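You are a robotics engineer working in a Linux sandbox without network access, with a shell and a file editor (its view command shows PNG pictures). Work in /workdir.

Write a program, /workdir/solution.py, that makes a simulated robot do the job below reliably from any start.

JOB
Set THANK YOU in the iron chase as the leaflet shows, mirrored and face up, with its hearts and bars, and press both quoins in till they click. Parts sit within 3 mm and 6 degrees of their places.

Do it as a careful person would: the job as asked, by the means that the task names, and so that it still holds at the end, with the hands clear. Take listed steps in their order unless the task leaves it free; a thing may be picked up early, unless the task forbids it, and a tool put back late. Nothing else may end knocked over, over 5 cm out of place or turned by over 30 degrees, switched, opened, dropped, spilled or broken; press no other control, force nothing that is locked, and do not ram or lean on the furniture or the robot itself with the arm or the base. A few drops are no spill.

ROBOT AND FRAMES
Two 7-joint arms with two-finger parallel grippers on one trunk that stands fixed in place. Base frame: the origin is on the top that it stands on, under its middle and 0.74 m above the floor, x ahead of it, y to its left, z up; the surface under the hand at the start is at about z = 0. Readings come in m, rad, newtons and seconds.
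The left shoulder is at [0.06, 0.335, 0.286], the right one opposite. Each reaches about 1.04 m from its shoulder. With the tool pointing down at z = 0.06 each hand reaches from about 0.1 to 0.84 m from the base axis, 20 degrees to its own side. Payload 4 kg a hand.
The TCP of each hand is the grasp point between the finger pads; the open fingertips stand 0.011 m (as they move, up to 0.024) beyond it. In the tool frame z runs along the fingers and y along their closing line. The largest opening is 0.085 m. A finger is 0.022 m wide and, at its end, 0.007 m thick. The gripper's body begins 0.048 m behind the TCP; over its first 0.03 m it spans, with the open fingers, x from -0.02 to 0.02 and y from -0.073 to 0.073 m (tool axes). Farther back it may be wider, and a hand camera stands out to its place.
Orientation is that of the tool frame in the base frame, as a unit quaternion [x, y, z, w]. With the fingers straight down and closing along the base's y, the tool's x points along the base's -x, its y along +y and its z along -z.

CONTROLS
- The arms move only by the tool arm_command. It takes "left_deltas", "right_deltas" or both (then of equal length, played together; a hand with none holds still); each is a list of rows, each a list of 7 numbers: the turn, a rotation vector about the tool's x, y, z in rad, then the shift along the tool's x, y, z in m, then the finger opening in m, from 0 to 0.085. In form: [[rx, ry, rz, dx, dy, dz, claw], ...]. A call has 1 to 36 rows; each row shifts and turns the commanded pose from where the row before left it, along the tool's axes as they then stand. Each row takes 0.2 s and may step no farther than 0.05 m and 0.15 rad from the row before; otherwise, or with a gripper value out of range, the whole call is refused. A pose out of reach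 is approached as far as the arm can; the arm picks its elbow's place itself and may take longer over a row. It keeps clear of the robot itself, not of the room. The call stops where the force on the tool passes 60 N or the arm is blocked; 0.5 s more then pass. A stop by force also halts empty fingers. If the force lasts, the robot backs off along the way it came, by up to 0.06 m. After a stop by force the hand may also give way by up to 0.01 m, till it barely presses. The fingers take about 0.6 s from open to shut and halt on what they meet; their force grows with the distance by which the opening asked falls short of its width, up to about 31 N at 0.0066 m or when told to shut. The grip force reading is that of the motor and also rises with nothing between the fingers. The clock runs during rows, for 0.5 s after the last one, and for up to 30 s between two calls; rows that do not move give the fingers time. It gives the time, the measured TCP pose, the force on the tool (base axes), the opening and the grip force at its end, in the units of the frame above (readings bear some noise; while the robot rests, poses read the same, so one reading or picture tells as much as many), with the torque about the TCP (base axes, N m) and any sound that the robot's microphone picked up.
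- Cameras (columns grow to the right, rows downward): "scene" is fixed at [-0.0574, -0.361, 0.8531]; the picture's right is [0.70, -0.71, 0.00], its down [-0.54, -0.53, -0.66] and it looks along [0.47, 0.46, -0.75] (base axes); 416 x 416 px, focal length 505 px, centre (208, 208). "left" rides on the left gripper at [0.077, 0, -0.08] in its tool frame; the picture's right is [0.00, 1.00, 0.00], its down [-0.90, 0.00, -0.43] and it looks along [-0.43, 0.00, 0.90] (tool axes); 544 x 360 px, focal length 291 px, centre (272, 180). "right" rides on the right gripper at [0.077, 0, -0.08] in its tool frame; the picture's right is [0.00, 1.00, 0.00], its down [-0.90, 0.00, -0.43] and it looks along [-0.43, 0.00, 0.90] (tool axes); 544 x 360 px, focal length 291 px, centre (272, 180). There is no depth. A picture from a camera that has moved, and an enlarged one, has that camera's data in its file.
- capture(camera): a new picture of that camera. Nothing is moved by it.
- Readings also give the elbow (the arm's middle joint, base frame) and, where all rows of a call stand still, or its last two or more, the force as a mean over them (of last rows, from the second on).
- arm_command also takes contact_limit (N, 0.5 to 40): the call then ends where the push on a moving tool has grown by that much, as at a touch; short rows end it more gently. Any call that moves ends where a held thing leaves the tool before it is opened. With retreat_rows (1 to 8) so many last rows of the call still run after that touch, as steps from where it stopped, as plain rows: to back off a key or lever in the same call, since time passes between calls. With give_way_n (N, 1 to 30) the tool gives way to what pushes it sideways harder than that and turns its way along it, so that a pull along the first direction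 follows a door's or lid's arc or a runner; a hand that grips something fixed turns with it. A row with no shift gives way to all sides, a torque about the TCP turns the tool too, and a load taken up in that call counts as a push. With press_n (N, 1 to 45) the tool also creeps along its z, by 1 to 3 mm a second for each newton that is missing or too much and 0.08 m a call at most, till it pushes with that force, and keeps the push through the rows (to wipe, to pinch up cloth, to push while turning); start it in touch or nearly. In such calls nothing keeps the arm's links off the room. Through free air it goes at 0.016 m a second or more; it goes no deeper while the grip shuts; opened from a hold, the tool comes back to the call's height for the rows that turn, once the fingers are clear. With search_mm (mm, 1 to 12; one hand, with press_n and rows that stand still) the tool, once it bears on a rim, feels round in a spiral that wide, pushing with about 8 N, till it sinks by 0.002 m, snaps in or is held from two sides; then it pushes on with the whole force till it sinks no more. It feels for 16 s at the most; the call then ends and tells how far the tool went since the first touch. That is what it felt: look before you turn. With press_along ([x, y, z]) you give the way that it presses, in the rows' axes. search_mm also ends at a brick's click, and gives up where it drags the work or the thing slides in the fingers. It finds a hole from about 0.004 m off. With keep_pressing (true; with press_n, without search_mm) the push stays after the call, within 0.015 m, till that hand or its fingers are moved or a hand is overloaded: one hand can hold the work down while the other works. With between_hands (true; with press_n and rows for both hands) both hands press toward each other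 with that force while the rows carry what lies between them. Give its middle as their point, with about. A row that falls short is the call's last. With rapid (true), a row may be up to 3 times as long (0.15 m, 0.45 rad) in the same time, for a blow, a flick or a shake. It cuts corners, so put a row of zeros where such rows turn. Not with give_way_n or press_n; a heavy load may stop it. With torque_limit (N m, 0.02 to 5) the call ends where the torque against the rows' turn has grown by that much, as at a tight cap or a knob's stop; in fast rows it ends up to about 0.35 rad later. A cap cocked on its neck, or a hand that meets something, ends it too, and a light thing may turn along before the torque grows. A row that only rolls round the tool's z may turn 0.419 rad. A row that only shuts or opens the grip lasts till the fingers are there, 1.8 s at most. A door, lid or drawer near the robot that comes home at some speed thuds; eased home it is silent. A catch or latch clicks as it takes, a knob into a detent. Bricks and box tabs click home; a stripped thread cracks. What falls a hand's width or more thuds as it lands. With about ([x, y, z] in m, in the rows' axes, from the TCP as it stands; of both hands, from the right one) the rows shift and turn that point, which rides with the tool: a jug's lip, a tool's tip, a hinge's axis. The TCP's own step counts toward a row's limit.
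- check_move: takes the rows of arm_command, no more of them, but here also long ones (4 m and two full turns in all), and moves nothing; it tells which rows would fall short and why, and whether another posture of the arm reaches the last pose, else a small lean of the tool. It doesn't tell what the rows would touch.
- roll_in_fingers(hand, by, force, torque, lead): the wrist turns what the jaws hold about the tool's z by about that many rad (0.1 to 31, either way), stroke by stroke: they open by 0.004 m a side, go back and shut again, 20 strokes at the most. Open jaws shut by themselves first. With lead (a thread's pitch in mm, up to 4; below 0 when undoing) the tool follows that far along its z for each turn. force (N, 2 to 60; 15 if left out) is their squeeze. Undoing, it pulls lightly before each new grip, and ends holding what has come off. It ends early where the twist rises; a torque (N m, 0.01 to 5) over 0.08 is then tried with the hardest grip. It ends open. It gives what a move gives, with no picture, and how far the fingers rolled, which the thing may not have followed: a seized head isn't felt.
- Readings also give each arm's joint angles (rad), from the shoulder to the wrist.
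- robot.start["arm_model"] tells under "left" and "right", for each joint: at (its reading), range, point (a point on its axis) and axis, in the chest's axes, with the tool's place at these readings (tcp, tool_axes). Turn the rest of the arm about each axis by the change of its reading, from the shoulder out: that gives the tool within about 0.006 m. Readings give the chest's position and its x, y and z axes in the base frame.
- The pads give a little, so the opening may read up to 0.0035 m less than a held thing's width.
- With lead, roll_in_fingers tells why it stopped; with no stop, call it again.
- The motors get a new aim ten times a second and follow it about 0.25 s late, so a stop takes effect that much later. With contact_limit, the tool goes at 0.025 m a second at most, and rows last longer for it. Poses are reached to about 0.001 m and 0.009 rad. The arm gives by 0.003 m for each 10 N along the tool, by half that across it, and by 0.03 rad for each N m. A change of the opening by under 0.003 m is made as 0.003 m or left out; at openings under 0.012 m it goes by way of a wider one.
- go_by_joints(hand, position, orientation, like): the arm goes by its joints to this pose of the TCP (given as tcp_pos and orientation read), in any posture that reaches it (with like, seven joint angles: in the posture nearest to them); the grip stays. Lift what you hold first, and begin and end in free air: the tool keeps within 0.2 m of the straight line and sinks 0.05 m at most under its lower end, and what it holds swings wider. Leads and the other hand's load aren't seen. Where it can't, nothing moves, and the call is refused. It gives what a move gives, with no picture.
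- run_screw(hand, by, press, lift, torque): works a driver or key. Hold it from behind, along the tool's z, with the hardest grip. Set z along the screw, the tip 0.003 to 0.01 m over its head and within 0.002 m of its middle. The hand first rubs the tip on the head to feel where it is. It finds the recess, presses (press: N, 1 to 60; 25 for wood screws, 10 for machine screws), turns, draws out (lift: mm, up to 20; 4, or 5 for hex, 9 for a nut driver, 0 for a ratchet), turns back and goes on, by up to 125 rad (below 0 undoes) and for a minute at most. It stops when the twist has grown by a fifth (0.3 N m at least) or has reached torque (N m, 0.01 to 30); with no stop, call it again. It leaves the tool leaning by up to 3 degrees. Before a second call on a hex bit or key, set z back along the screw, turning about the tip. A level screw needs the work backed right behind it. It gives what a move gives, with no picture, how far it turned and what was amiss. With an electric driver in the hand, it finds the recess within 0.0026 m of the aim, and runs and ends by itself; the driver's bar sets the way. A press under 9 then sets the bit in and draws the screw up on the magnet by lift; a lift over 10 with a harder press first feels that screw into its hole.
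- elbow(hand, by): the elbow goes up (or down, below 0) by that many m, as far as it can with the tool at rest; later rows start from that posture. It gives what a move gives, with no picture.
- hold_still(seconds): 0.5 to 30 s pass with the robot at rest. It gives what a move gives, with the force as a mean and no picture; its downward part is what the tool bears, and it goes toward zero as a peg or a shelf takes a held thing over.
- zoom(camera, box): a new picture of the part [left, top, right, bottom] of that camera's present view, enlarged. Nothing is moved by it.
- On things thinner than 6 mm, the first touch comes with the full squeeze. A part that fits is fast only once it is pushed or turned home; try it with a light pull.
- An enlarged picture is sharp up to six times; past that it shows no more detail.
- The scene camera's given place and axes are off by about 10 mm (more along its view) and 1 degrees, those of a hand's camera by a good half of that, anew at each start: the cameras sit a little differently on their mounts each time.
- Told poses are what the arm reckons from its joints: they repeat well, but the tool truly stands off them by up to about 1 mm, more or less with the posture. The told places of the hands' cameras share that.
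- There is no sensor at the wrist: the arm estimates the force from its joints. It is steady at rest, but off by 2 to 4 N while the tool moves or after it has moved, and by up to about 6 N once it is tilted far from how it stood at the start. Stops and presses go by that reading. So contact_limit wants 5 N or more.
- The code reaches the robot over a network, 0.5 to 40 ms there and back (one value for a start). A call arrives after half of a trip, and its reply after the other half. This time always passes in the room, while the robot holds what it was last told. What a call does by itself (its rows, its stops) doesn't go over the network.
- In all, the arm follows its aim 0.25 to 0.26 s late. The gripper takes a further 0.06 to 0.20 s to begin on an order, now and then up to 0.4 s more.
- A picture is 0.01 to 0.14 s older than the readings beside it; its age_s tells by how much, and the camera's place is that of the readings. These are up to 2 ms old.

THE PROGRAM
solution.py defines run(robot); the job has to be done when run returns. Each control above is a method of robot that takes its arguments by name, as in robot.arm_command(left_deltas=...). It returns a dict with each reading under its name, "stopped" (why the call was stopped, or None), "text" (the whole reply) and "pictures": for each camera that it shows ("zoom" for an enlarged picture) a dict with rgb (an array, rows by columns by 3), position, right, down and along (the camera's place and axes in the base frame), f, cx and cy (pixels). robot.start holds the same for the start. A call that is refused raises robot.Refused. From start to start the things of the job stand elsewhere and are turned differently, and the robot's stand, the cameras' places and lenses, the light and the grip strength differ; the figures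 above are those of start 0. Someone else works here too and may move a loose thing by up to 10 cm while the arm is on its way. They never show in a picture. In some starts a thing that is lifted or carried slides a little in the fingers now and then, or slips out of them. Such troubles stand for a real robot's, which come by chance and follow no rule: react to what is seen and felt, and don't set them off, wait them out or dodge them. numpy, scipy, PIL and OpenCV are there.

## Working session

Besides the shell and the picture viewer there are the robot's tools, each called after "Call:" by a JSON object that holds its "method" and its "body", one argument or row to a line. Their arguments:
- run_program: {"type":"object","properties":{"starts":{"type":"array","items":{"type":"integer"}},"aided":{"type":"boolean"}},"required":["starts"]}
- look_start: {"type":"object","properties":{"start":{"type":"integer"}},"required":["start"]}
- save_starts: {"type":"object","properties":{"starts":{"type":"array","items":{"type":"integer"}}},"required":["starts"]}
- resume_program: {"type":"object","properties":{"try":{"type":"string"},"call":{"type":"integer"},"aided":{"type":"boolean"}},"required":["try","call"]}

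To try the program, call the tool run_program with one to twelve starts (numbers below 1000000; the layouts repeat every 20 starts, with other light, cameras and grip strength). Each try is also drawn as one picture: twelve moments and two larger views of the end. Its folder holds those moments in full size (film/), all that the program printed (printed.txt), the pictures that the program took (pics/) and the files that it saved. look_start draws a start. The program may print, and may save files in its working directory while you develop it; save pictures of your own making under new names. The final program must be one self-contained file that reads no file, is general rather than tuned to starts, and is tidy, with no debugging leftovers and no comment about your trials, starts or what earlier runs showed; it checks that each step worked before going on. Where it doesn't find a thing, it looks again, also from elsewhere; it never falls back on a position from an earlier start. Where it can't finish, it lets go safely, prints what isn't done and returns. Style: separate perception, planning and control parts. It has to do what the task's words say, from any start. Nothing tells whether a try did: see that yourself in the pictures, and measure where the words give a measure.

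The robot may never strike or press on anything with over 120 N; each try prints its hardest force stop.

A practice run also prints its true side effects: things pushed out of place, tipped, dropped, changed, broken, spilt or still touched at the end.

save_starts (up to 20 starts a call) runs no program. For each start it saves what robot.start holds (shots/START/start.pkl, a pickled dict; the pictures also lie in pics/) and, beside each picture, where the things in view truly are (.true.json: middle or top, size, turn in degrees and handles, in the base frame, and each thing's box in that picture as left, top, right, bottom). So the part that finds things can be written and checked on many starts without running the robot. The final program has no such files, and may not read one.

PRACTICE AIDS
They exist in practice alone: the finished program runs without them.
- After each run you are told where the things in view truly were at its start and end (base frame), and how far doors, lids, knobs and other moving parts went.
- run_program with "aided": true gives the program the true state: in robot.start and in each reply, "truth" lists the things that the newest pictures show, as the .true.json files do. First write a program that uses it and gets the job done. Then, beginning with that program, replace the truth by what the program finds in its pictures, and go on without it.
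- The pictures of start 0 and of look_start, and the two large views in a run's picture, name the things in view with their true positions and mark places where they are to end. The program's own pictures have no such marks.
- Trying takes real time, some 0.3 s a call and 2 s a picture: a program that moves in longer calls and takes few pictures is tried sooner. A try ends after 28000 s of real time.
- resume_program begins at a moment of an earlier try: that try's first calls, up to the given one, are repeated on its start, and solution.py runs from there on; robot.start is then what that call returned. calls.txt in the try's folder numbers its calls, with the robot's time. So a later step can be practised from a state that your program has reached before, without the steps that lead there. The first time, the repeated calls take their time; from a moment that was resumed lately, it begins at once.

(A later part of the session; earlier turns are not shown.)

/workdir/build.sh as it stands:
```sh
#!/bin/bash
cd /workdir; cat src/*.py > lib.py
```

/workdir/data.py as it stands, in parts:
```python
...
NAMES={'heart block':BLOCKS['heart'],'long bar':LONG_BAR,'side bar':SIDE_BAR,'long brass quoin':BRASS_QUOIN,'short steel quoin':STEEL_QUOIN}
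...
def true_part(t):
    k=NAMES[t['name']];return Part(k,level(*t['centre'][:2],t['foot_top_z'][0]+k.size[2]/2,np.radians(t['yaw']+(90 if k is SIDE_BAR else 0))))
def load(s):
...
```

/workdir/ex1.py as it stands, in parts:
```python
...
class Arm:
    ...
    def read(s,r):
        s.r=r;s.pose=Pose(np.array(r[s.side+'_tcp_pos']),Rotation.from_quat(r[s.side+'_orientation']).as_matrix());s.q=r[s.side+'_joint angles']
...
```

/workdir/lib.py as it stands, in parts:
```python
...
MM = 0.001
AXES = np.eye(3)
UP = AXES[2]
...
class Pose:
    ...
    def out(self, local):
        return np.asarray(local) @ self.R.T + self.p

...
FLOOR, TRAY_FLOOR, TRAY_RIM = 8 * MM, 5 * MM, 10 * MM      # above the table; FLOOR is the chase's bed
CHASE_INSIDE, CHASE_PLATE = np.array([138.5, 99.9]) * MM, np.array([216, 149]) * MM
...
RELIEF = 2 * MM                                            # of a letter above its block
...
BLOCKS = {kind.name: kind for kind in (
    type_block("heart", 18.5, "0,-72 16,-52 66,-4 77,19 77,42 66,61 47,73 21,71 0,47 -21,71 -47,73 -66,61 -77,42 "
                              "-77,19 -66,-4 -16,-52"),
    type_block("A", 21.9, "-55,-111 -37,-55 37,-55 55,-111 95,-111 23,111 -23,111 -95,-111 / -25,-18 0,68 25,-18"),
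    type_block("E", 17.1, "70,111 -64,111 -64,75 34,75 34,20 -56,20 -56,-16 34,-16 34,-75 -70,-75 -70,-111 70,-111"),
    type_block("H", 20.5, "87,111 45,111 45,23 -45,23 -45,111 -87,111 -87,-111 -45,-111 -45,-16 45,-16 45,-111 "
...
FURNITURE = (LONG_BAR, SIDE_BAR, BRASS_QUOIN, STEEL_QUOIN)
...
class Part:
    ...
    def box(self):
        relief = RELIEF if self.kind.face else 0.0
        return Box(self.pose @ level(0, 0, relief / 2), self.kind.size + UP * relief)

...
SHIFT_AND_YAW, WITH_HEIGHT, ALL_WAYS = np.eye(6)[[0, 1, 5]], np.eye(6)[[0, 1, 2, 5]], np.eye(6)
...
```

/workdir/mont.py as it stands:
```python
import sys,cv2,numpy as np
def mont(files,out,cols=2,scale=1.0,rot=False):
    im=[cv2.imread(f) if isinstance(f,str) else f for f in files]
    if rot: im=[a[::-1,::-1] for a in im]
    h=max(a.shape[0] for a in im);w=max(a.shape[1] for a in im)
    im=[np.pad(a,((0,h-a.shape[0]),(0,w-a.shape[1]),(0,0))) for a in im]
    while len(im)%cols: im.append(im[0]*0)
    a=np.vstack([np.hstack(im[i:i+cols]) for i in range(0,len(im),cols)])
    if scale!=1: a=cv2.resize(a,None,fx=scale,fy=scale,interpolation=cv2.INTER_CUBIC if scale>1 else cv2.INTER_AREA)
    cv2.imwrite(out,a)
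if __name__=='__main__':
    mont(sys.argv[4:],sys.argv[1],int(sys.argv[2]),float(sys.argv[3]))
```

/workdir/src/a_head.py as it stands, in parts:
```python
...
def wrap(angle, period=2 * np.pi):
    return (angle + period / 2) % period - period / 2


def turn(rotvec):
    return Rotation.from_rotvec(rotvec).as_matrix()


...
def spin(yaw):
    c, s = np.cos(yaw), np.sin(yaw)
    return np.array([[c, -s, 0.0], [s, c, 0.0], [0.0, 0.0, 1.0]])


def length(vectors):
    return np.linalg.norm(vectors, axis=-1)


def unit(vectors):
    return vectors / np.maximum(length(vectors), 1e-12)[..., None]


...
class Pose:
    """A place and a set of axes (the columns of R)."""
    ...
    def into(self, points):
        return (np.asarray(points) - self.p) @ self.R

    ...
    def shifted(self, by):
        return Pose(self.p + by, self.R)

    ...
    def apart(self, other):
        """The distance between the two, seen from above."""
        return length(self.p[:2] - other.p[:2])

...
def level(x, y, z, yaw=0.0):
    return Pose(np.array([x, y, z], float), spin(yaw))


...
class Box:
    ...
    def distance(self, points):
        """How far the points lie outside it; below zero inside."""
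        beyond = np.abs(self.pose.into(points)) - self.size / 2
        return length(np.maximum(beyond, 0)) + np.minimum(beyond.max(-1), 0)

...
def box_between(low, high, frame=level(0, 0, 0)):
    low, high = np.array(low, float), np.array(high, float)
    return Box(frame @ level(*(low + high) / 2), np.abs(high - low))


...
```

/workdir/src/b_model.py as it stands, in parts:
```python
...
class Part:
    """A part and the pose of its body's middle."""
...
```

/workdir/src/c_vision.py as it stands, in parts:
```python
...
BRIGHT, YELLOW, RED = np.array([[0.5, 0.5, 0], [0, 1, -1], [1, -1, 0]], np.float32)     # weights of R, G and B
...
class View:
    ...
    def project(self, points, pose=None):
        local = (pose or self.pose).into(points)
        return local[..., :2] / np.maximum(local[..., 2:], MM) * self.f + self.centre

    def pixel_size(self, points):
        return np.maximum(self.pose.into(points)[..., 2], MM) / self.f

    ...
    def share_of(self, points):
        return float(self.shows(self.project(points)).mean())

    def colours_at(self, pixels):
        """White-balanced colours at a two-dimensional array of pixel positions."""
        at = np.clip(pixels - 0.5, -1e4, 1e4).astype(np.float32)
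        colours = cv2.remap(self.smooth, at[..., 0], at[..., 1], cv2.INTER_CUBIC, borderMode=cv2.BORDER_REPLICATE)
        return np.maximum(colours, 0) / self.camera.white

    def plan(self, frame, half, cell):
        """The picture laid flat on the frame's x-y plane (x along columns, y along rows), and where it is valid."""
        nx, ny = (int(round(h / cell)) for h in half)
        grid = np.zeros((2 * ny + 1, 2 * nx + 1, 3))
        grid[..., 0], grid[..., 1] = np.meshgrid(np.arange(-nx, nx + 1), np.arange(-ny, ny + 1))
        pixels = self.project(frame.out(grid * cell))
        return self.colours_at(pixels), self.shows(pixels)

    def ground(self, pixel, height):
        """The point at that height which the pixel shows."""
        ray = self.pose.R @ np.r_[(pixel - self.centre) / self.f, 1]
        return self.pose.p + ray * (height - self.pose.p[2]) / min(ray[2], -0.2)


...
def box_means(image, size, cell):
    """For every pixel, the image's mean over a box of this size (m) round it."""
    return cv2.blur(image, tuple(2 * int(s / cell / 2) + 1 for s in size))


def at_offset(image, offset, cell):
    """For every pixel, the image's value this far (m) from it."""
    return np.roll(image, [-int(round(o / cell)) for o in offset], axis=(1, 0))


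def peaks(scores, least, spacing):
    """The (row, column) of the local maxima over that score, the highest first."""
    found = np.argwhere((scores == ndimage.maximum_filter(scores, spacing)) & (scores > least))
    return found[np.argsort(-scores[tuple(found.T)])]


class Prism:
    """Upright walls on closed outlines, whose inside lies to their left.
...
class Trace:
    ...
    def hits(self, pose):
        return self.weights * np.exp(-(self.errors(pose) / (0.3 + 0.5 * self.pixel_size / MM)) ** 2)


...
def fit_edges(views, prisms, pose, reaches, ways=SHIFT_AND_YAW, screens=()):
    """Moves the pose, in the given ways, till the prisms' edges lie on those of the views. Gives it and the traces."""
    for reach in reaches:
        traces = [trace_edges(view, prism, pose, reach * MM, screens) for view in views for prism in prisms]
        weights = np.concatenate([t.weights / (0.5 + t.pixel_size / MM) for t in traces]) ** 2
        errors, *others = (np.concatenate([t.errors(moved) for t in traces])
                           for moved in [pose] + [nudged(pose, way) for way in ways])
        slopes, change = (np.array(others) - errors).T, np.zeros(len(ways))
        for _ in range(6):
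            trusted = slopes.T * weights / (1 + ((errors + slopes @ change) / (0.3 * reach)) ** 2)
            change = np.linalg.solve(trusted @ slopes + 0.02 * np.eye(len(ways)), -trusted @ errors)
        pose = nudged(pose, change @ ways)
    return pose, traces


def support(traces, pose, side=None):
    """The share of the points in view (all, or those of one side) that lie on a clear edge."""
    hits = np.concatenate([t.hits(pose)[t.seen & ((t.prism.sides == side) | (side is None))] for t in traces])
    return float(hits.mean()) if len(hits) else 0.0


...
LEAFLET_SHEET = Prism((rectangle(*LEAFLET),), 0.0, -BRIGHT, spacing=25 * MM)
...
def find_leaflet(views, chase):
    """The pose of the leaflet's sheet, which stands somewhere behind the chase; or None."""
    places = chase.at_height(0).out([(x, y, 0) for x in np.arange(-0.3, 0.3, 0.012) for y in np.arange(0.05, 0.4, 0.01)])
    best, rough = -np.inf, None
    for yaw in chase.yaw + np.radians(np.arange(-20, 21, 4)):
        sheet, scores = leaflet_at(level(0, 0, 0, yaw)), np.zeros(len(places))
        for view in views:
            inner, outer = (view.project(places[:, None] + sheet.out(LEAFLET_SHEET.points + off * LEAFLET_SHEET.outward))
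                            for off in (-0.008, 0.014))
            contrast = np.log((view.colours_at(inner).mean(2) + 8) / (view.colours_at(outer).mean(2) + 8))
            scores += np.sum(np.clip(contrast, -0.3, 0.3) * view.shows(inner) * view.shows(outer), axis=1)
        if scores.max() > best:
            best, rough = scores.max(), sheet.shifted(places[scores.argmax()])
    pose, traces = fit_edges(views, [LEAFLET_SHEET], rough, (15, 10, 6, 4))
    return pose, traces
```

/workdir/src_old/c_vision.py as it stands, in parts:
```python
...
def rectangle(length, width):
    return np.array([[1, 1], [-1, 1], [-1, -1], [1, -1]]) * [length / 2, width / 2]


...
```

```bash
cd /workdir; python - <<'EOF'
import re
s=open('src/c_vision.py').read()
s=s.replace('''    return pose, traces
''','''    return pose, traces
''',1)
i=s.rindex('    pose, traces = fit_edges(views, [LEAFLET_SHEET]')
s=s[:i]+'''    pose, traces = fit_edges(views, [LEAFLET_SHEET], rough, (15, 10, 6, 4))
    return pose if sum(t.hits(pose).sum() for t in traces) > 25 else None
'''
open('src/c_vision.py','w').write(s)
EOF
cat > src/d_find.py <<'EOF'


# ================================================================ perception: the parts

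PATCH = 37                                      # side of a block's template, in mm
BLOCK_YAWS = np.radians(np.arange(0, 360, 7.5))


def looks_like(material, colours):
    """How well each colour suits the material, from 0 to 1."""
    mean = colours.mean(-1) + 15
    yellow, red = colours @ YELLOW / mean, colours @ RED / mean
    margin = {"type": np.minimum(yellow - 0.14, yellow - 0.7 * red),
              "wood": np.minimum(red - 0.1, red - 0.9 * yellow),
              "brass": np.minimum(yellow - 0.1, yellow - 1.5 * red),
              "steel": 0.16 - np.maximum(np.abs(yellow), np.abs(red))}[material]
    return np.clip(margin / 0.08, 0, 1)


@lru_cache
def block_templates():
    """For each block and yaw: the bare wood on its top, with zero mean and unit length, and the pixels that count."""
    labels, templates, masks = list(product(BLOCKS.values(), BLOCK_YAWS)), [], []

    def painted(outlines, yaw):
        canvas = np.zeros((4 * PATCH, 4 * PATCH), np.float32)
        corners = [np.round((o @ spin(yaw)[:2, :2].T / MM * 4 + 2 * PATCH - 0.5) * 8).astype(np.int32) for o in outlines]
        return cv2.resize(cv2.fillPoly(canvas, corners, 1.0, shift=3), (PATCH, PATCH), interpolation=cv2.INTER_AREA)

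    for kind, yaw in labels:
        wood = cv2.GaussianBlur(painted([rectangle(*kind.size[:2]), *kind.face], yaw), (0, 0), 0.9).ravel()
        mask = painted([rectangle(*kind.size[:2] + 4 * MM)], yaw).ravel() > 0.5
        templates.append(unit((wood - wood[mask].mean()) * mask))
        masks.append(mask)
    return labels, np.array(templates, np.float32), np.array(masks, np.float32)


def read_block(yellow, row, column, play=7):
    """The block that best explains a plan (1 mm cells) near that cell: its match, kind, yaw and offset (m)."""
    labels, templates, masks = block_templates()
    reach = PATCH // 2 + play
    patch = cv2.getRectSubPix(yellow, (2 * reach + 1,) * 2, (float(column), float(row)))
    windows = np.lib.stride_tricks.sliding_window_view(patch, (PATCH, PATCH)).reshape(-1, PATCH ** 2)
    spread = windows ** 2 @ masks.T - (windows @ masks.T) ** 2 / masks.sum(1)
    matches = windows @ templates.T / np.sqrt(np.maximum(spread, 1.0))
    window, label = np.unravel_index(matches.argmax(), matches.shape)
    return (matches.max(), *labels[label], (np.array(divmod(window, 2 * play + 1))[::-1] - play) * MM)


def plan_of(view, height, cell, screens):
    """A square plan of what the view shows at that height: its frame, its colours and where it is valid."""
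    middle = view.ground(view.size * [0.5, 0.4], height)
    half = min(1.25 * view.size[0] / 2 * view.pixel_size(middle), 0.4)
    frame = level(*middle)
    colours, valid = view.plan(frame, (half, half), cell)
    for screen in screens:
        steps = np.linspace(-half, half, 100)
        grid = np.dstack([*np.meshgrid(steps, steps), np.zeros((100, 100))])
        valid &= cv2.resize(screen.hides(view.pose.p, frame.out(grid)).astype(np.uint8), valid.shape) == 0
    return frame, colours, valid


def sight_blocks(view, screens):
    """Guesses at upright blocks in one view, each with its score."""
    height = TRAY_FLOOR / 2 + BLOCKS["K"].size[2] + RELIEF / 2
    frame, colours, valid = plan_of(view, height, MM, screens)
    yellow = np.ascontiguousarray(colours @ YELLOW)
    wood = looks_like("type", colours) * valid
    spread = np.minimum(*(ndimage.minimum_filter1d(box_means(wood, (24 * MM, 9 * MM)[::order], MM), 13, axis)
                          for order, axis in ((1, 0), (-1, 1))))
    for row, column in peaks(cv2.GaussianBlur(spread, (0, 0), 4), 0.12, 15)[:40]:
        match, kind, yaw, offset = read_block(yellow, row, column)
        if match > 0.6:
            top = frame.out(np.r_[(np.array([column, row]) - len(valid) // 2) * MM + offset, 0])
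            yield match, Part(kind, level(*top[:2], height - (kind.size[2] + RELIEF) / 2, yaw))


def sight_boxes(view, kinds, screens, cell=1.5 * MM):
    """Guesses at plain boxes of these kinds in one view, each with its score."""
    height = TRAY_FLOOR / 2 + np.mean([kind.size[2] for kind in kinds])
    frame, colours, valid = plan_of(view, height, cell, screens)
    logs, middle = np.log(colours + 15), len(valid) // 2
    suits = {m: (looks_like(m, colours) * valid).astype(np.float32) for m in {kind.material for kind in kinds}}
    best = {kind: np.zeros((2, *valid.shape), np.float32) for kind in kinds}
    for degrees in range(0, 90, 5):
        def turned(image, by=degrees):
            return cv2.warpAffine(image, cv2.getRotationMatrix2D((middle, middle), by, 1), valid.shape)
        flat, seen = turned(logs), turned(valid.astype(np.float32)) > 0.99
        slopes = [np.sqrt(cv2.transform(cv2.Sobel(cv2.blur(flat, size), -1, *way, scale=1 / 8) ** 2, np.ones((1, 3)) / 3))
                  for way, size in (((1, 0), (1, 3)), ((0, 1), (3, 1)))]
        edges = [np.clip((slopes[k] - slopes[1 - k]) / 0.05, 0, 1) * seen for k in (0, 1)]
        for kind, order in product(kinds, (1, -1)):
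            size = kind.size[:2][::order]
            score = box_means(turned(suits[kind.material]), size * 0.7, cell)
            score *= 1 - box_means(np.maximum(*edges), np.maximum(size - 9 * MM, 0), cell)
            for axis in (0, 1):
                sides = box_means(edges[axis], size * (1 - AXES[axis, :2]) * 0.85, cell)
                offset = size * AXES[axis, :2] / 2
                score *= np.sqrt(np.abs(at_offset(sides, offset, cell) * at_offset(sides, -offset, cell)))
            score = turned(score, -degrees)
            better = score > best[kind][0]
            best[kind][0][better], best[kind][1][better] = score[better], degrees + 45 * (1 - order)
    for kind, (scores, degrees) in best.items():
        for row, column in peaks(scores, 0.12, 13)[:4]:
            top = frame.out(np.r_[(np.array([column, row]) - middle) * cell, 0])
            pose = level(*top[:2], height - kind.size[2] / 2, np.radians(degrees[row, column]))
            yield scores[row, column], Part(kind, pose)


@lru_cache
def prisms_of(kind):
    """The edges on a part's top: of its body, and of its letter if it has one."""
    top = kind.size[2] / 2
    body = Prism([rectangle(*kind.size[:2])], top, {"type": -YELLOW, "wood": -RED}.get(kind.material))
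    return [body] + ([Prism(kind.face, top + RELIEF, YELLOW, dark_down_to=top)] if kind.face else [])


def top_colours(view, part, across=(-0.3, 0.3)):
    """Colours along lines on the part's top that run its long way, at these shares of its width."""
    order = 1 if part.kind.size[0] > part.kind.size[1] else -1
    points = [[(*(run, off)[::order], 0.5) for run in np.linspace(-0.28, 0.28, 9)] for off in across]
    return view.colours_at(view.project(part.pose.out(np.array(points) * part.kind.size)))


def shows_slot(view, part):
    shades = top_colours(view, part, np.arange(-8, 9) / 40).mean((1, 2))
    return shades[5:-5].min() < 0.85 * shades[[0, -1]].min()


def proof(part, traces):
    """How surely the traces show this part at its pose, from 0 to 1."""
    if part.kind.face:
        letter = [t for t in traces if t.prism.depth]
        return min(support(letter, part.pose), 0.15 + support(traces, part.pose))
    sides = np.sort([support(traces, part.pose, side) for side in range(4)])
    views = [t.view for t in traces]
    colour = np.mean([looks_like(part.kind.material, top_colours(view, part)).mean() for view in views])
    slot = not part.kind.slotted or any(shows_slot(view, part) for view in views)
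    return min(sides.mean(), sides[0] + 0.45, colour + 0.3) * slot


def slid_to(part, view, foot):
    """The part moved along the line of sight to its top, till it rests at that height."""
    top = part.pose.out(UP * part.kind.size[2] / 2)
    ray = top - view.pose.p
    return replace(part, pose=part.pose.shifted(ray * (foot - part.foot) / ray[2]))


def settle(part, views, floors, screens=()):
    """Fits a guess from the first view to all views, on each floor that it may rest on. Gives proof and part."""
    views = [view for view in views if view.share_of(part.box.corners[1::2]) > 0.7
             and not any(screen.hides(view.pose.p, part.pose.p) for screen in screens)]
    results = [(0.0, part)]
    for floor in floors if views else ():
        guess = slid_to(part, views[0], floor)
        pose, traces = fit_edges(views, prisms_of(part.kind), guess.pose, (3, 2, 1.2, 0.8), screens=screens)
        fitted = Part(part.kind, pose)
        results.append((proof(fitted, traces), fitted))
    return max(results, key=lambda result: result[0])


def overlap(a, b):
    return min(a.box.distance(b.pose.p), b.box.distance(a.pose.p)) < 2 * MM


def find_parts(views, floors_at, screens, known=()):
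    """The upright parts in the views, other than the known ones."""
    guesses = [(score, guess, view) for view in views
               for score, guess in (*sight_blocks(view, screens), *sight_boxes(view, FURNITURE, screens))]
    found = []
    for _, guess, first in sorted(guesses, key=lambda g: -g[0]):
        if any(overlap(guess, part) for part in known) or any(overlap(guess, part) and sure > 0.75 for sure, part in found):
            continue
        nearest = sorted(views, key=lambda view: (view is not first, length(view.pose.p - guess.pose.p)))
        found.append(settle(guess, nearest, floors_at(guess.pose.p), screens))
    parts = []
    for sure, part in sorted(found, key=lambda f: -f[0]):
        if sure > 0.3 and not any(overlap(part, other) for _, other in parts):
            parts.append((sure, part))
    return parts
EOF
./build.sh
cat > t2.py <<'EOF'
from data import *
import time,sys
class Leaf:
    def __init__(s,pose): s.b=box_between((-.215,-.15,-.02),(.215,.15,0),pose)
    def hides(s,e,p): return s.b.hides(e,p)
for s in map(int,sys.argv[1:]):
    d=load(s);ch=d['chase']['left'];t0=time.time()
    lf=[Leaf(find_leaflet(d['Z'],ch))];t1=time.time()
    floors=lambda p:[FLOOR] if np.all(np.abs(ch.into(p)[:2])<CHASE_PLATE/2) else [0,TRAY_FLOOR]
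    F=find_parts(d['S'],floors,lf)
    T=[true_part(t) for t in d['truth'] if t['name'] in NAMES];o=[];used=set();E=[]
    for t in T:
        m=[(c,p) for c,p in F if p.pose.apart(t.pose)<0.01]
        if not m: o.append(f'MISS:{t.kind.name}@{t.pose.p[:2]}');continue
        c,p=m[0];used.add(p);dy=np.degrees(wrap(p.pose.yaw-t.pose.yaw,np.pi if t.kind.symmetric else 2*np.pi));e=(p.pose.p-t.pose.p)*1e3
        if p.kind is not t.kind or abs(dy)>3 or np.abs(e).max()>2.2 or c<0.6: o.append(f'{t.kind.name}->{p.kind.name} {c:.2f} {e} {dy:.0f}')
        E.append(c)
    o+=[f'EXTRA:{p.kind.name} {c:.2f} {p.pose.p}' for c,p in F if p not in used]
    print(s,'t %.1f %.1f'%(t1-t0,time.time()-t1),'med %.2f'%np.median(E),'; '.join(o))
EOF
export OMP_NUM_THREADS=1; python t2.py 0 1 2 3 4 > v/o1 2>&1 & python t2.py 5 6 7 8 9 > v/o2 2>&1; wait; cat v/o1 v/o2
```

```text
0 t 0.5 15.0 med 0.73 N->N 0.57 [ 0.07 -0.89  0.  ] -0; U->U 0.60 [ 0.49 -1.22  0.  ] -0; EXTRA:side bar 0.66 [ 0.23 -0.63  0.01]; EXTRA:side bar 0.62 [0.26 0.69 0.01]; EXTRA:side bar 0.62 [0.7  0.61 0.01]; EXTRA:side bar 0.55 [0.28 0.53 0.01]; EXTRA:side bar 0.52 [0.25 0.7  0.01]; EXTRA:side bar 0.52 [0.26 0.53 0.01]; EXTRA:side bar 0.47 [0.35 0.68 0.01]; EXTRA:side bar 0.45 [0.41 0.67 0.01]; EXTRA:side bar 0.43 [ 0.04 -0.01  0.01]; EXTRA:side bar 0.40 [0.4  0.12 0.01]; EXTRA:side bar 0.38 [ 0.14 -0.62  0.01]; EXTRA:side bar 0.38 [ 0.49 -0.62  0.01]; EXTRA:side bar 0.38 [ 0.41 -0.08  0.02]; EXTRA:side bar 0.36 [ 0.29 -0.08  0.02]; EXTRA:side bar 0.36 [0.31 0.4  0.01]; EXTRA:side bar 0.36 [0.31 0.67 0.01]; EXTRA:side bar 0.34 [0.38 0.05 0.02]; EXTRA:side bar 0.32 [ 0.37 -0.11  0.02]; EXTRA:side bar 0.32 [ 0.3  -0.58  0.01]; EXTRA:side bar 0.31 [ 0.32 -0.11  0.02]; EXTRA:side bar 0.31 [ 0.42 -0.08  0.02]
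Traceback (most recent call last):
  File "/workdir/t2.py", line 8, in <module>
    lf=[Leaf(find_leaflet(d['Z'],ch))];t1=time.time()
        ~~~~^^^^^^^^^^^^^^^^^^^^^^^^^
  File "/workdir/t2.py", line 4, in __init__
    def __init__(s,pose): s.b=box_between((-.215,-.15,-.02),(.215,.15,0),pose)
                              ~~~~~~~~~~~^^^^^^^^^^^^^^^^^^^^^^^^^^^^^^^^^^^^^
  File "/workdir/lib.py", line 117, in box_between
    return Box(frame @ level(*(low + high) / 2), np.abs(high - low))
               ~~~~~~^~~~~~~~~~~~~~~~~~~~~~~~~~
TypeError: unsupported operand type(s) for @: 'NoneType' and 'Pose'
Traceback (most recent call last):
  File "/workdir/t2.py", line 8, in <module>
    lf=[Leaf(find_leaflet(d['Z'],ch))];t1=time.time()
        ~~~~^^^^^^^^^^^^^^^^^^^^^^^^^
  File "/workdir/t2.py", line 4, in __init__
    def __init__(s,pose): s.b=box_between((-.215,-.15,-.02),(.215,.15,0),pose)
                              ~~~~~~~~~~~^^^^^^^^^^^^^^^^^^^^^^^^^^^^^^^^^^^^^
  File "/workdir/lib.py", line 117, in box_between
    return Box(frame @ level(*(low + high) / 2), np.abs(high - low))
               ~~~~~~^~~~~~~~~~~~~~~~~~~~~~~~~~
TypeError: unsupported operand type(s) for @: 'NoneType' and 'Pose'
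```

```bash
cd /workdir; sed -i 's/for t in traces) > 25 else None/for t in traces) > 15 else None/' src/c_vision.py; sed -i 's/{"type": -YELLOW, "wood": -RED}.get(kind.material))/{"type": -YELLOW, "wood": -RED}.get(kind.material, -BRIGHT))/' src/d_find.py; ./build.sh; sed -i "s/find_leaflet(d\['Z'\],ch)/find_leaflet(d['Z']+d['S'][4::6],ch)/" t2.py
export OMP_NUM_THREADS=1; python t2.py 0 1 2 3 4 > v/o1 2>&1 & python t2.py 5 6 7 8 9 > v/o2 2>&1; wait; cat v/o1 v/o2 | cut -c1-700
```

```text
0 t 1.0 17.9 med 0.73 N->N 0.57 [ 0.07 -0.89  0.  ] -0; U->U 0.60 [ 0.49 -1.22  0.  ] -0; EXTRA:side bar 0.60 [0.26 0.69 0.01]; EXTRA:side bar 0.48 [0.35 0.68 0.01]; EXTRA:side bar 0.39 [0.28 0.53 0.01]; EXTRA:side bar 0.37 [ 0.23 -0.62  0.01]; EXTRA:side bar 0.37 [0.25 0.7  0.01]; EXTRA:side bar 0.33 [0.4  0.12 0.01]; EXTRA:side bar 0.33 [0.26 0.53 0.01]; EXTRA:side bar 0.30 [ 0.32 -0.11  0.02]
1 t 0.9 18.0 med 0.67 N->N 0.58 [0.96 0.53 0.  ] -0; H->H 0.59 [1.11 0.72 0.  ] 1; T->T 0.52 [2.44 0.25 0.  ] -0; heart->heart 0.55 [0.95 0.6  0.  ] -0; heart->heart 0.44 [1.43 0.52 0.  ] -0; EXTRA:R 0.65 [0.34 0.27 0.02]; EXTRA:side bar 0.63 [0.27 0.69 0.01]; EXTRA:side bar 0.42 [ 0.29 -0.07  0.02]; EXTRA:side bar 0.41 [ 0.5  -0.62  0.01]; EXTRA:side bar 0.40 [ 0.54 -0.62  0.01]; EXTRA:side bar 0.40 [0.28 0.53 0.01]; EXTRA:side bar 0.39 [0.35 0.68 0.01]; EXTRA:side bar 0.38 [0.27 0.54 0.01]; EXTRA:side bar 0.34 [0.29 0.01 0.02]; EXTRA:side bar 0.33 [0.38 0.51 0.01]; EXTRA:heart 0.32 [0.4  0.54 0.02]; EXTRA:side bar 0.32 [0.44 0.33 0.01]; EXTRA:side bar 0.31 [ 0.58 -0.59  0.01]
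2 t 0.9 18.4 med 0.63 K->K 0.56 [-0.52 -2.17  0.  ] -1; N->N 0.58 [-1.24 -1.58  0.  ] 1; A->A 0.72 [-0.27 -2.42  0.  ] -1; H->H 0.62 [-0.3  -0.97  0.  ] 180; T->T 0.58 [-1.04 -1.46  0.  ] 0; heart->heart 0.50 [-1.42 -1.49  0.  ] 2; U->U 0.54 [-0.39 -1.83  0.  ] -1; heart->heart 0.48 [-0.46 -1.57  0.  ] -0; EXTRA:side bar 0.40 [ 0.51 -0.57  0.01]; EXTRA:side bar 0.36 [0.57 0.7  0.01]; EXTRA:side bar 0.35 [ 0.45 -0.58  0.01]; EXTRA:side bar 0.35 [ 0.34 -0.02  0.02]; EXTRA:side bar 0.32 [ 0.33 -0.17  0.01]; EXTRA:side bar 0.31 [0.42 0.09 0.02]; EXTRA:side bar 0.31 [0.37 0.09 0.02]
3 t 0.9 18.7 med 0.71 heart->heart 0.51 [-1.12 -0.46  0.  ] 1; long bar->long bar 0.55 [-0.72 -0.94  0.  ] -0; MISS:E@[0.41 0.24]; EXTRA:R 0.75 [0.34 0.27 0.02]; EXTRA:side bar 0.63 [0.26 0.69 0.01]; EXTRA:side bar 0.58 [0.28 0.69 0.01]; EXTRA:T 0.47 [0.4  0.24 0.02]; EXTRA:side bar 0.45 [0.34 0.68 0.01]; EXTRA:long bar 0.39 [0.4  0.66 0.01]; EXTRA:side bar 0.36 [0.37 0.04 0.02]; EXTRA:side bar 0.34 [0.32 0.04 0.02]; EXTRA:side bar 0.33 [ 0.32 -0.11  0.02]; EXTRA:side bar 0.32 [0.29 0.01 0.02]; EXTRA:side bar 0.31 [0.27 0.54 0.01]; EXTRA:side bar 0.31 [ 0.49 -0.62  0.01]; EXTRA:side bar 0.31 [0.38 0.51 0.01]; EXTRA:side bar 0.31 [0.4  0.01 0.02]; EXTRA:side bar 0.31 [0.33 0.67 0.01]; EXTRA:s
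4 t 1.0 18.8 med 0.70 N->A 0.56 [-2.57 -3.21  0.  ] -17; H->H 0.45 [-1.37 -0.28  0.  ] 1; T->T 0.52 [-1.95  0.03  0.  ] 0; MISS:heart@[0.18 0.28]; EXTRA:side bar 0.45 [0.32 0.58 0.01]; EXTRA:side bar 0.39 [ 0.15 -0.58  0.01]; EXTRA:side bar 0.38 [ 0.45 -0.58  0.01]; EXTRA:side bar 0.37 [0.33 0.58 0.01]; EXTRA:side bar 0.35 [ 0.48 -0.34  0.01]; EXTRA:side bar 0.31 [-0.11 -0.7   0.01]; EXTRA:side bar 0.30 [0.54 0.05 0.01]
5 t 0.9 18.2 med 0.53 K->K 0.37 [ 1.72 -3.46  5.  ] 1; N->N 0.53 [-0.56 -0.87  0.  ] -0; A->A 0.37 [-2.27 -1.42  0.  ] 1; H->H 0.47 [-0.58  0.12  0.  ] 1; T->T 0.44 [-0.53 -1.13  0.  ] 0; Y->Y 0.42 [-1.42  0.06  0.  ] -2; heart->heart 0.34 [-3.07  1.14  0.  ] -2; S->S 0.38 [-0.42 -1.24  0.  ] -1; E->E 0.34 [-1.94  0.53  0.  ] 3; EXTRA:side bar 0.61 [0.39 0.68 0.01]; EXTRA:side bar 0.57 [0.37 0.68 0.01]; EXTRA:side bar 0.45 [0.31 0.69 0.01]; EXTRA:side bar 0.44 [0.33 0.69 0.01]; EXTRA:T 0.43 [0.38 0.26 0.02]; EXTRA:side bar 0.41 [ 0.51 -0.62  0.01]; EXTRA:side bar 0.38 [ 0.34 -0.07  0.02]; EXTRA:side bar 0.36 [0.42 0.72 0.01]; EXTRA:side bar 0.34 [ 0.37 -0.1   0.02]; EXTRA:long bar 0.30 [0.45
6 t 0.9 18.1 med 0.66 N->N 0.51 [-1.37  0.8   0.  ] -1; H->H 0.49 [-1.83  1.37  0.  ] -2; heart->heart 0.44 [-2.82  1.83  0.  ] 1; heart->heart 0.52 [-1.3   1.52  0.  ] -0; S->S 0.61 [-2.09  1.75  0.  ] 3; EXTRA:R 0.72 [0.39 0.27 0.02]; EXTRA:side bar 0.60 [0.39 0.69 0.01]; EXTRA:side bar 0.52 [0.31 0.69 0.01]; EXTRA:side bar 0.45 [0.42 0.74 0.01]; EXTRA:side bar 0.40 [0.31 0.53 0.01]; EXTRA:side bar 0.38 [ 0.51 -0.14  0.01]; EXTRA:side bar 0.36 [0.33 0.53 0.01]; EXTRA:side bar 0.34 [ 0.46 -0.39  0.01]; EXTRA:side bar 0.34 [0.36 0.05 0.02]; EXTRA:side bar 0.33 [ 0.37 -0.1   0.02]; EXTRA:long bar 0.31 [0.45 0.7  0.01]
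7 t 0.9 18.0 med 0.56 K->K 0.42 [3.47 0.31 5.  ] 2; N->N 0.43 [2.12 2.15 0.  ] -1; H->H 0.52 [1.13 1.04 0.  ] -178; T->T 0.57 [2.17 1.46 0.  ] -1; heart->heart 0.44 [1.58 1.32 5.  ] 1; O->O 0.56 [0.93 0.64 0.  ] 0; Y->Y 0.60 [-1.09  2.12  5.  ] 1; heart->heart 0.39 [1.68 1.92 0.  ] 0; A->A 0.51 [0.56 1.54 0.  ] -0; E->E 0.34 [2.32 2.01 0.  ] -0; S->S 0.44 [1.79 1.08 0.  ] 6; EXTRA:side bar 0.61 [0.4  0.64 0.01]; EXTRA:side bar 0.57 [0.33 0.64 0.01]; EXTRA:side bar 0.53 [0.31 0.64 0.01]; EXTRA:R 0.52 [0.39 0.22 0.02]; EXTRA:side bar 0.49 [ 0.13 -0.67  0.01]; EXTRA:side bar 0.43 [0.32 0.56 0.01]; EXTRA:side bar 0.35 [ 0.7  -0.61  0.01]; EXTRA:long bar 0.34 [0.45 0.64 0.01]; EXTRA:side bar 0.32
8 t 0.9 19.4 med 0.65 K->K 0.57 [-0.58 -0.14  0.  ] 0; H->H 0.57 [-0.2 -0.3  0. ] -0; heart->heart 0.43 [-1.35  0.14  0.  ] 0; O->O 0.57 [-0.66 -0.2   0.  ] 0; heart->heart 0.43 [-0.5 -0.8  0. ] -2; EXTRA:R 0.67 [0.39 0.22 0.02]; EXTRA:side bar 0.63 [0.39 0.63 0.01]; EXTRA:side bar 0.54 [0.31 0.64 0.01]; EXTRA:side bar 0.52 [0.33 0.64 0.01]; EXTRA:side bar 0.50 [0.42 0.68 0.01]; EXTRA:side bar 0.50 [ 0.13 -0.67  0.01]; EXTRA:side bar 0.48 [0.38 0.63 0.01]; EXTRA:side bar 0.34 [0.31 0.56 0.01]; EXTRA:side bar 0.33 [0.31 0.48 0.01]; EXTRA:long bar 0.32 [0.45 0.62 0.01]; EXTRA:side bar 0.32 [ 0.34 -0.04  0.02]
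9 t 1.0 18.5 med 0.68 K->K 0.58 [-1.73 -0.13  0.  ] 0; N->A 0.44 [ 1.33 -2.29  0.  ] -12; heart->heart 0.58 [-1.71 -1.22  0.  ] 0; heart->heart 0.56 [-1.59 -1.28  0.  ] 1; EXTRA:S 0.64 [0.17 0.32 0.02]; EXTRA:side bar 0.59 [0.18 0.69 0.01]; EXTRA:side bar 0.58 [0.23 0.68 0.01]; EXTRA:side bar 0.58 [0.16 0.69 0.01]; EXTRA:side bar 0.46 [ 0.52 -0.62  0.01]; EXTRA:side bar 0.38 [0.19 0.02 0.02]; EXTRA:side bar 0.36 [ 0.22 -0.1   0.02]; EXTRA:side bar 0.36 [ 0.19 -0.08  0.02]; EXTRA:side bar 0.34 [ 0.25 -0.13  0.02]; EXTRA:side bar 0.32 [ 0.27 -0.11  0.02]; EXTRA:side bar 0.32 [0.31 0.01 0.02]
```

```bash
cd /workdir; cat > t3.py <<'EOF'
from data import *
for s in (0,2,5,7):
    d=load(s);T=[true_part(t) for t in d['truth'] if t['name'] in NAMES]
    for h,cam in d['C'].items():
        obs=[]
        for v in d['S']:
            if v.camera is not cam: continue
            for t in T:
                if t.kind.face and v.share_of(t.box.corners)==1:
                    p,tr=fit_edges([v],prisms_of(t.kind),t.pose,(3.5,2.5,1.5,1,.8))
                    if proof(Part(t.kind,p),tr)>.55: obs.append((v,t.pose.out([0,0,.0115]),v.project(p.out([0,0,.0115])),proof(Part(t.kind,p),tr)))
        def err(c):
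            m=cam.mount@Pose(MM*c[:3],turn(.005*c[3:6]));o=[]
            for v,P,px,_ in obs:
                l=(v.told@m).into(P);u=l[:2]/l[2];o.append(u*v.f*(1+.01*c[6]+.01*c[7]*(u@u))+v.centre-px)
            return np.ravel(o)
        r0=err(np.zeros(8));r6=least_squares(lambda c:err(np.r_[c,0,0]),np.zeros(6),loss='soft_l1');r8=least_squares(err,np.zeros(8),loss='soft_l1')
        print(s,h,len(obs),'proof %.2f'%np.median([o[3] for o in obs]),'rms px %.2f %.2f %.2f'%(r0.std(),r6.fun.std(),r8.fun.std()),r6.x,r8.x[6:])
EOF
python t3.py
```

```text
0 left 37 proof 0.77 rms px 0.48 0.23 0.22 [ 0.16  2.09  0.13  0.51 -0.05 -0.11] [-0.13 -0.24]
0 right 13 proof 0.73 rms px 0.36 0.29 0.29 [-0.74 -0.8   0.75  0.26 -0.01  0.03] [-2.04  0.15]
2 left 35 proof 0.71 rms px 1.12 0.39 0.39 [-0.97  2.59  1.04  0.49 -0.03  0.1 ] [0.16 0.34]
2 right 7 proof 0.68 rms px 0.50 0.13 0.13 [-1.41 -0.69 -0.14  0.05  0.72  0.08] [-7.7   0.02]
5 left 36 proof 0.77 rms px 1.41 0.34 0.33 [-0.17  2.86  0.84  1.13 -0.82  2.15] [-4.95 -0.24]
5 right 11 proof 0.77 rms px 0.36 0.15 0.15 [ 0.56 -1.19  0.04 -0.28 -0.31  0.25] [-0.28  0.08]
7 left 22 proof 0.64 rms px 1.11 0.27 0.27 [ 2.5  -0.46  1.4   0.42 -0.45  0.34] [1.64 0.14]
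7 right 7 proof 0.61 rms px 0.82 0.26 0.23 [ 1.3  -3.66  1.55 -2.13 -1.11 -0.49] [-2.26  1.43]
```

```bash
cd /workdir; python - <<'EOF'
s=open('src/d_find.py').read()
i=s.index('def proof(');
s=s[:i]+'''def proof(part, traces):
    """How surely the traces of one view show this part at its pose, from 0 to 1."""
    if part.kind.face:
        return min(support(traces[1:], part.pose), 0.3 + support(traces[:1], part.pose))
    view, sides = traces[0].view, [support(traces, part.pose, side) for side in range(4)]
    colour = looks_like(part.kind.material, top_colours(view, part)).mean()
    slot = not part.kind.slotted or shows_slot(view, part)
    return min(np.mean(sides), min(sides) + 0.35, colour + 0.3) * slot


@dataclass(frozen=True, eq=False)
class Sighting:
    sure: float
    part: Part
    view: View

    def slid_to(self, foot):
        """The part moved along the line of sight to its top, till it rests at that height."""
        ray = self.part.pose.out(UP * self.part.kind.size[2] / 2) - self.view.pose.p
        return replace(self.part, pose=self.part.pose.shifted(ray * (foot - self.part.foot) / ray[2]))


def fit_part(part, view, reaches, ways=SHIFT_AND_YAW, screens=()):
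    pose, traces = fit_edges([view], prisms_of(part.kind), part.pose, reaches, ways, screens)
    fitted = replace(part, pose=pose)
    return Sighting(proof(fitted, traces), fitted, view)


def in_sight(part, view, screens=()):
    return view.share_of(part.box.corners[1::2]) > 0.7 and not any(s.hides(view.pose.p, part.pose.p) for s in screens)


def settle(guess, views, floors):
    """Fits a guess in each view, and rests it on the floor for which the views agree best. Gives a sighting."""
    rough = sorted((fit_part(guess, view, (4, 2.5, 1.5)) for view in views), key=lambda s: -s.sure)
    results = []
    for floor in floors:
        fits = [fit_part(s.slid_to(floor), s.view, (1.5, 0.8)) for s in rough if s.sure >= 0.75 * rough[0].sure]
        weights = np.array([(s.sure + 0.01) / s.view.pixel_size(guess.pose.p) for s in fits]) ** 2
        places = np.array([s.part.pose.p for s in fits])
        place = np.average(places, 0, weights)
        yaw = guess.pose.yaw + np.average([wrap(s.part.pose.yaw - guess.pose.yaw) for s in fits], 0, weights)
        merit = np.average([s.sure for s in fits], 0, weights) - 0.1 * length(places - place).mean() / MM
        sure = max(s.sure for s in fits)
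        results.append((merit, Sighting(sure, Part(guess.kind, level(*place, yaw)), fits[0].view)))
    return max(results, key=lambda result: result[0])[1]


def overlap(a, b):
    return min(a.box.distance(b.pose.p), b.box.distance(a.pose.p)) < 2 * MM


def find_parts(views, floors_at, screens, known=()):
    """Sightings of the upright parts in the views, other than the known ones; the surest first."""
    guesses = [guess for view in views
               for guess in (*sight_blocks(view, screens), *sight_boxes(view, FURNITURE, screens))]
    found = []
    for _, guess in sorted(guesses, key=lambda g: -g[0]):
        settled = [s.part for s in found if s.sure > (0.65 if s.part.kind is guess.kind else 0.85)]
        showing = sorted((v for v in views if in_sight(guess, v, screens)), key=lambda v: length(v.pose.p - guess.pose.p))
        if showing and not any(overlap(guess, part) for part in (*known, *settled)):
            found.append(settle(guess, showing[:4], floors_at(guess.pose.p)))
    kept = []
    for sighting in sorted(found, key=lambda s: -s.sure):
        if sighting.sure > 0.5 and not any(overlap(sighting.part, other.part) for other in kept):
            kept.append(sighting)
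    return kept
'''
open('src/d_find.py','w').write(s)
s=open('t2.py').read()
s=s.replace("F=find_parts(d['S'],floors,lf)","F=[(x.sure,x.part) for x in find_parts(d['S'],floors,lf)]").replace("np.abs(e).max()>2.2 or c<0.6","np.abs(e).max()>3 or c<0.65").replace("if p not in used]","if p not in used and not(p.kind.name in 'ERS' and c>.65)]")
open('t2.py','w').write(s)
EOF
./build.sh; export OMP_NUM_THREADS=1; python t2.py 0 1 2 3 4 > v/o1 2>&1 & python t2.py 5 6 7 8 9 > v/o2 2>&1; wait; cat v/o1 v/o2 | cut -c1-600
```

```text
0 t 0.9 17.7 med 0.80 H->H 0.64 [ 0.29 -1.1   0.  ] -1; heart->heart 0.59 [-0.43 -1.07  0.  ] -1; EXTRA:side bar 0.56 [0.26 0.69 0.01]; EXTRA:side bar 0.55 [ 0.29 -0.08  0.02]
1 t 1.0 18.2 med 0.68 N->N 0.57 [1.03 0.59 0.  ] -0; H->H 0.63 [1.23 0.68 0.  ] 0; T->T 0.60 [2.16 0.55 0.  ] -0; heart->heart 0.61 [1.45 0.6  0.  ] 0; EXTRA:side bar 0.58 [ 0.32 -0.11  0.02]; EXTRA:side bar 0.57 [ 0.54 -0.62  0.01]; EXTRA:side bar 0.55 [0.27 0.69 0.01]; EXTRA:side bar 0.51 [0.38 0.51 0.01]; EXTRA:side bar 0.51 [0.35 0.68 0.01]; EXTRA:side bar 0.51 [0.42 0.35 0.01]; EXTRA:side bar 0.50 [ 0.29 -0.07  0.02]; EXTRA:side bar 0.50 [ 0.34 -0.13  0.02]
2 t 0.9 18.2 med 0.78 K->K 0.65 [-0.63 -2.21  0.  ] -1; N->N 0.63 [-0.88 -1.78  0.  ] 0; H->H 0.69 [ 0.07 -0.98  0.  ] 179; heart->heart 0.55 [-0.57 -1.65  0.  ] 1; EXTRA:side bar 0.56 [ 0.45 -0.58  0.01]; EXTRA:side bar 0.50 [ 0.34 -0.02  0.02]
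3 t 1.0 17.2 med 0.82 N->N 0.64 [-1.27 -0.16  0.  ] -1; MISS:E@[0.41 0.24]; EXTRA:side bar 0.74 [0.38 0.04 0.02]; EXTRA:side bar 0.71 [0.31 0.05 0.02]; EXTRA:side bar 0.67 [ 0.34 -0.11  0.02]; EXTRA:side bar 0.58 [0.26 0.69 0.01]; EXTRA:side bar 0.55 [0.4  0.01 0.02]; EXTRA:side bar 0.53 [ 0.4  -0.07  0.02]; EXTRA:side bar 0.52 [0.28 0.69 0.01]
4 t 0.9 16.9 med 0.83 H->H 0.70 [-1.99 -0.52  0.  ] 180; heart->heart 0.61 [-1.54 -0.72  0.  ] 0; MISS:heart@[0.18 0.28]; EXTRA:side bar 0.60 [0.36 0.1  0.02]; EXTRA:side bar 0.52 [ 0.37 -0.06  0.02]
5 t 1.0 17.7 med 0.85 EXTRA:side bar 0.61 [0.39 0.68 0.01]; EXTRA:side bar 0.57 [ 0.34 -0.07  0.02]; EXTRA:side bar 0.57 [0.31 0.69 0.01]; EXTRA:side bar 0.56 [0.36 0.04 0.02]; EXTRA:side bar 0.53 [ 0.37 -0.11  0.02]; EXTRA:side bar 0.52 [0.33 0.69 0.01]; EXTRA:side bar 0.50 [0.43 0.05 0.02]; EXTRA:side bar 0.50 [0.34 0.01 0.02]
6 t 1.0 18.0 med 0.79 H->H 0.62 [-1.67  1.68  0.  ] -1; MISS:heart@[0.53 0.39]; EXTRA:side bar 0.60 [0.39 0.69 0.01]; EXTRA:side bar 0.59 [ 0.37 -0.11  0.02]; EXTRA:side bar 0.52 [0.42 0.74 0.01]; EXTRA:side bar 0.51 [0.31 0.69 0.01]; EXTRA:side bar 0.51 [ 0.34 -0.07  0.02]
7 t 0.9 18.8 med 0.74 N->N 0.54 [1.98 2.1  0.  ] -2; H->H 0.65 [ 1.25  0.97 -0.  ] -180; MISS:heart@[0.4 0.4]; U->U 0.64 [1.87 0.75 0.  ] -0; MISS:heart@[0.59 0.2 ]; steel quoin->steel quoin 0.92 [-0.61  2.3   5.  ] -1; E->E 0.55 [2.32 2.12 0.  ] 0; S->S 0.68 [1.5  1.12 0.  ] 4; EXTRA:side bar 0.61 [0.4  0.64 0.01]; EXTRA:side bar 0.61 [0.31 0.64 0.01]; EXTRA:side bar 0.57 [ 0.34 -0.12  0.02]; EXTRA:side bar 0.55 [ 0.43 -0.15  0.02]; EXTRA:side bar 0.55 [0.33 0.64 0.01]; EXTRA:side bar 0.52 [ 0.56 -0.23  0.01]
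8 t 0.9 17.6 med 0.82 heart->heart 0.59 [-1.47  0.13  0.  ] 1; heart->heart 0.63 [ 0.22 -0.59 -0.  ] 0; EXTRA:side bar 0.63 [0.39 0.63 0.01]; EXTRA:side bar 0.60 [0.31 0.64 0.01]; EXTRA:side bar 0.59 [0.33 0.64 0.01]; EXTRA:side bar 0.53 [0.31 0.56 0.01]; EXTRA:side bar 0.53 [ 0.37 -0.16  0.02]
9 t 0.9 17.0 med 0.80 N->A 0.57 [ 1.28 -2.17  0.  ] -15; EXTRA:heart 0.61 [0.29 0.54 0.01]; EXTRA:side bar 0.60 [ 0.52 -0.62  0.01]; EXTRA:side bar 0.57 [0.18 0.69 0.01]; EXTRA:side bar 0.55 [0.24 0.07 0.02]; EXTRA:side bar 0.53 [ 0.24 -0.13  0.02]; EXTRA:side bar 0.52 [0.16 0.69 0.01]
```

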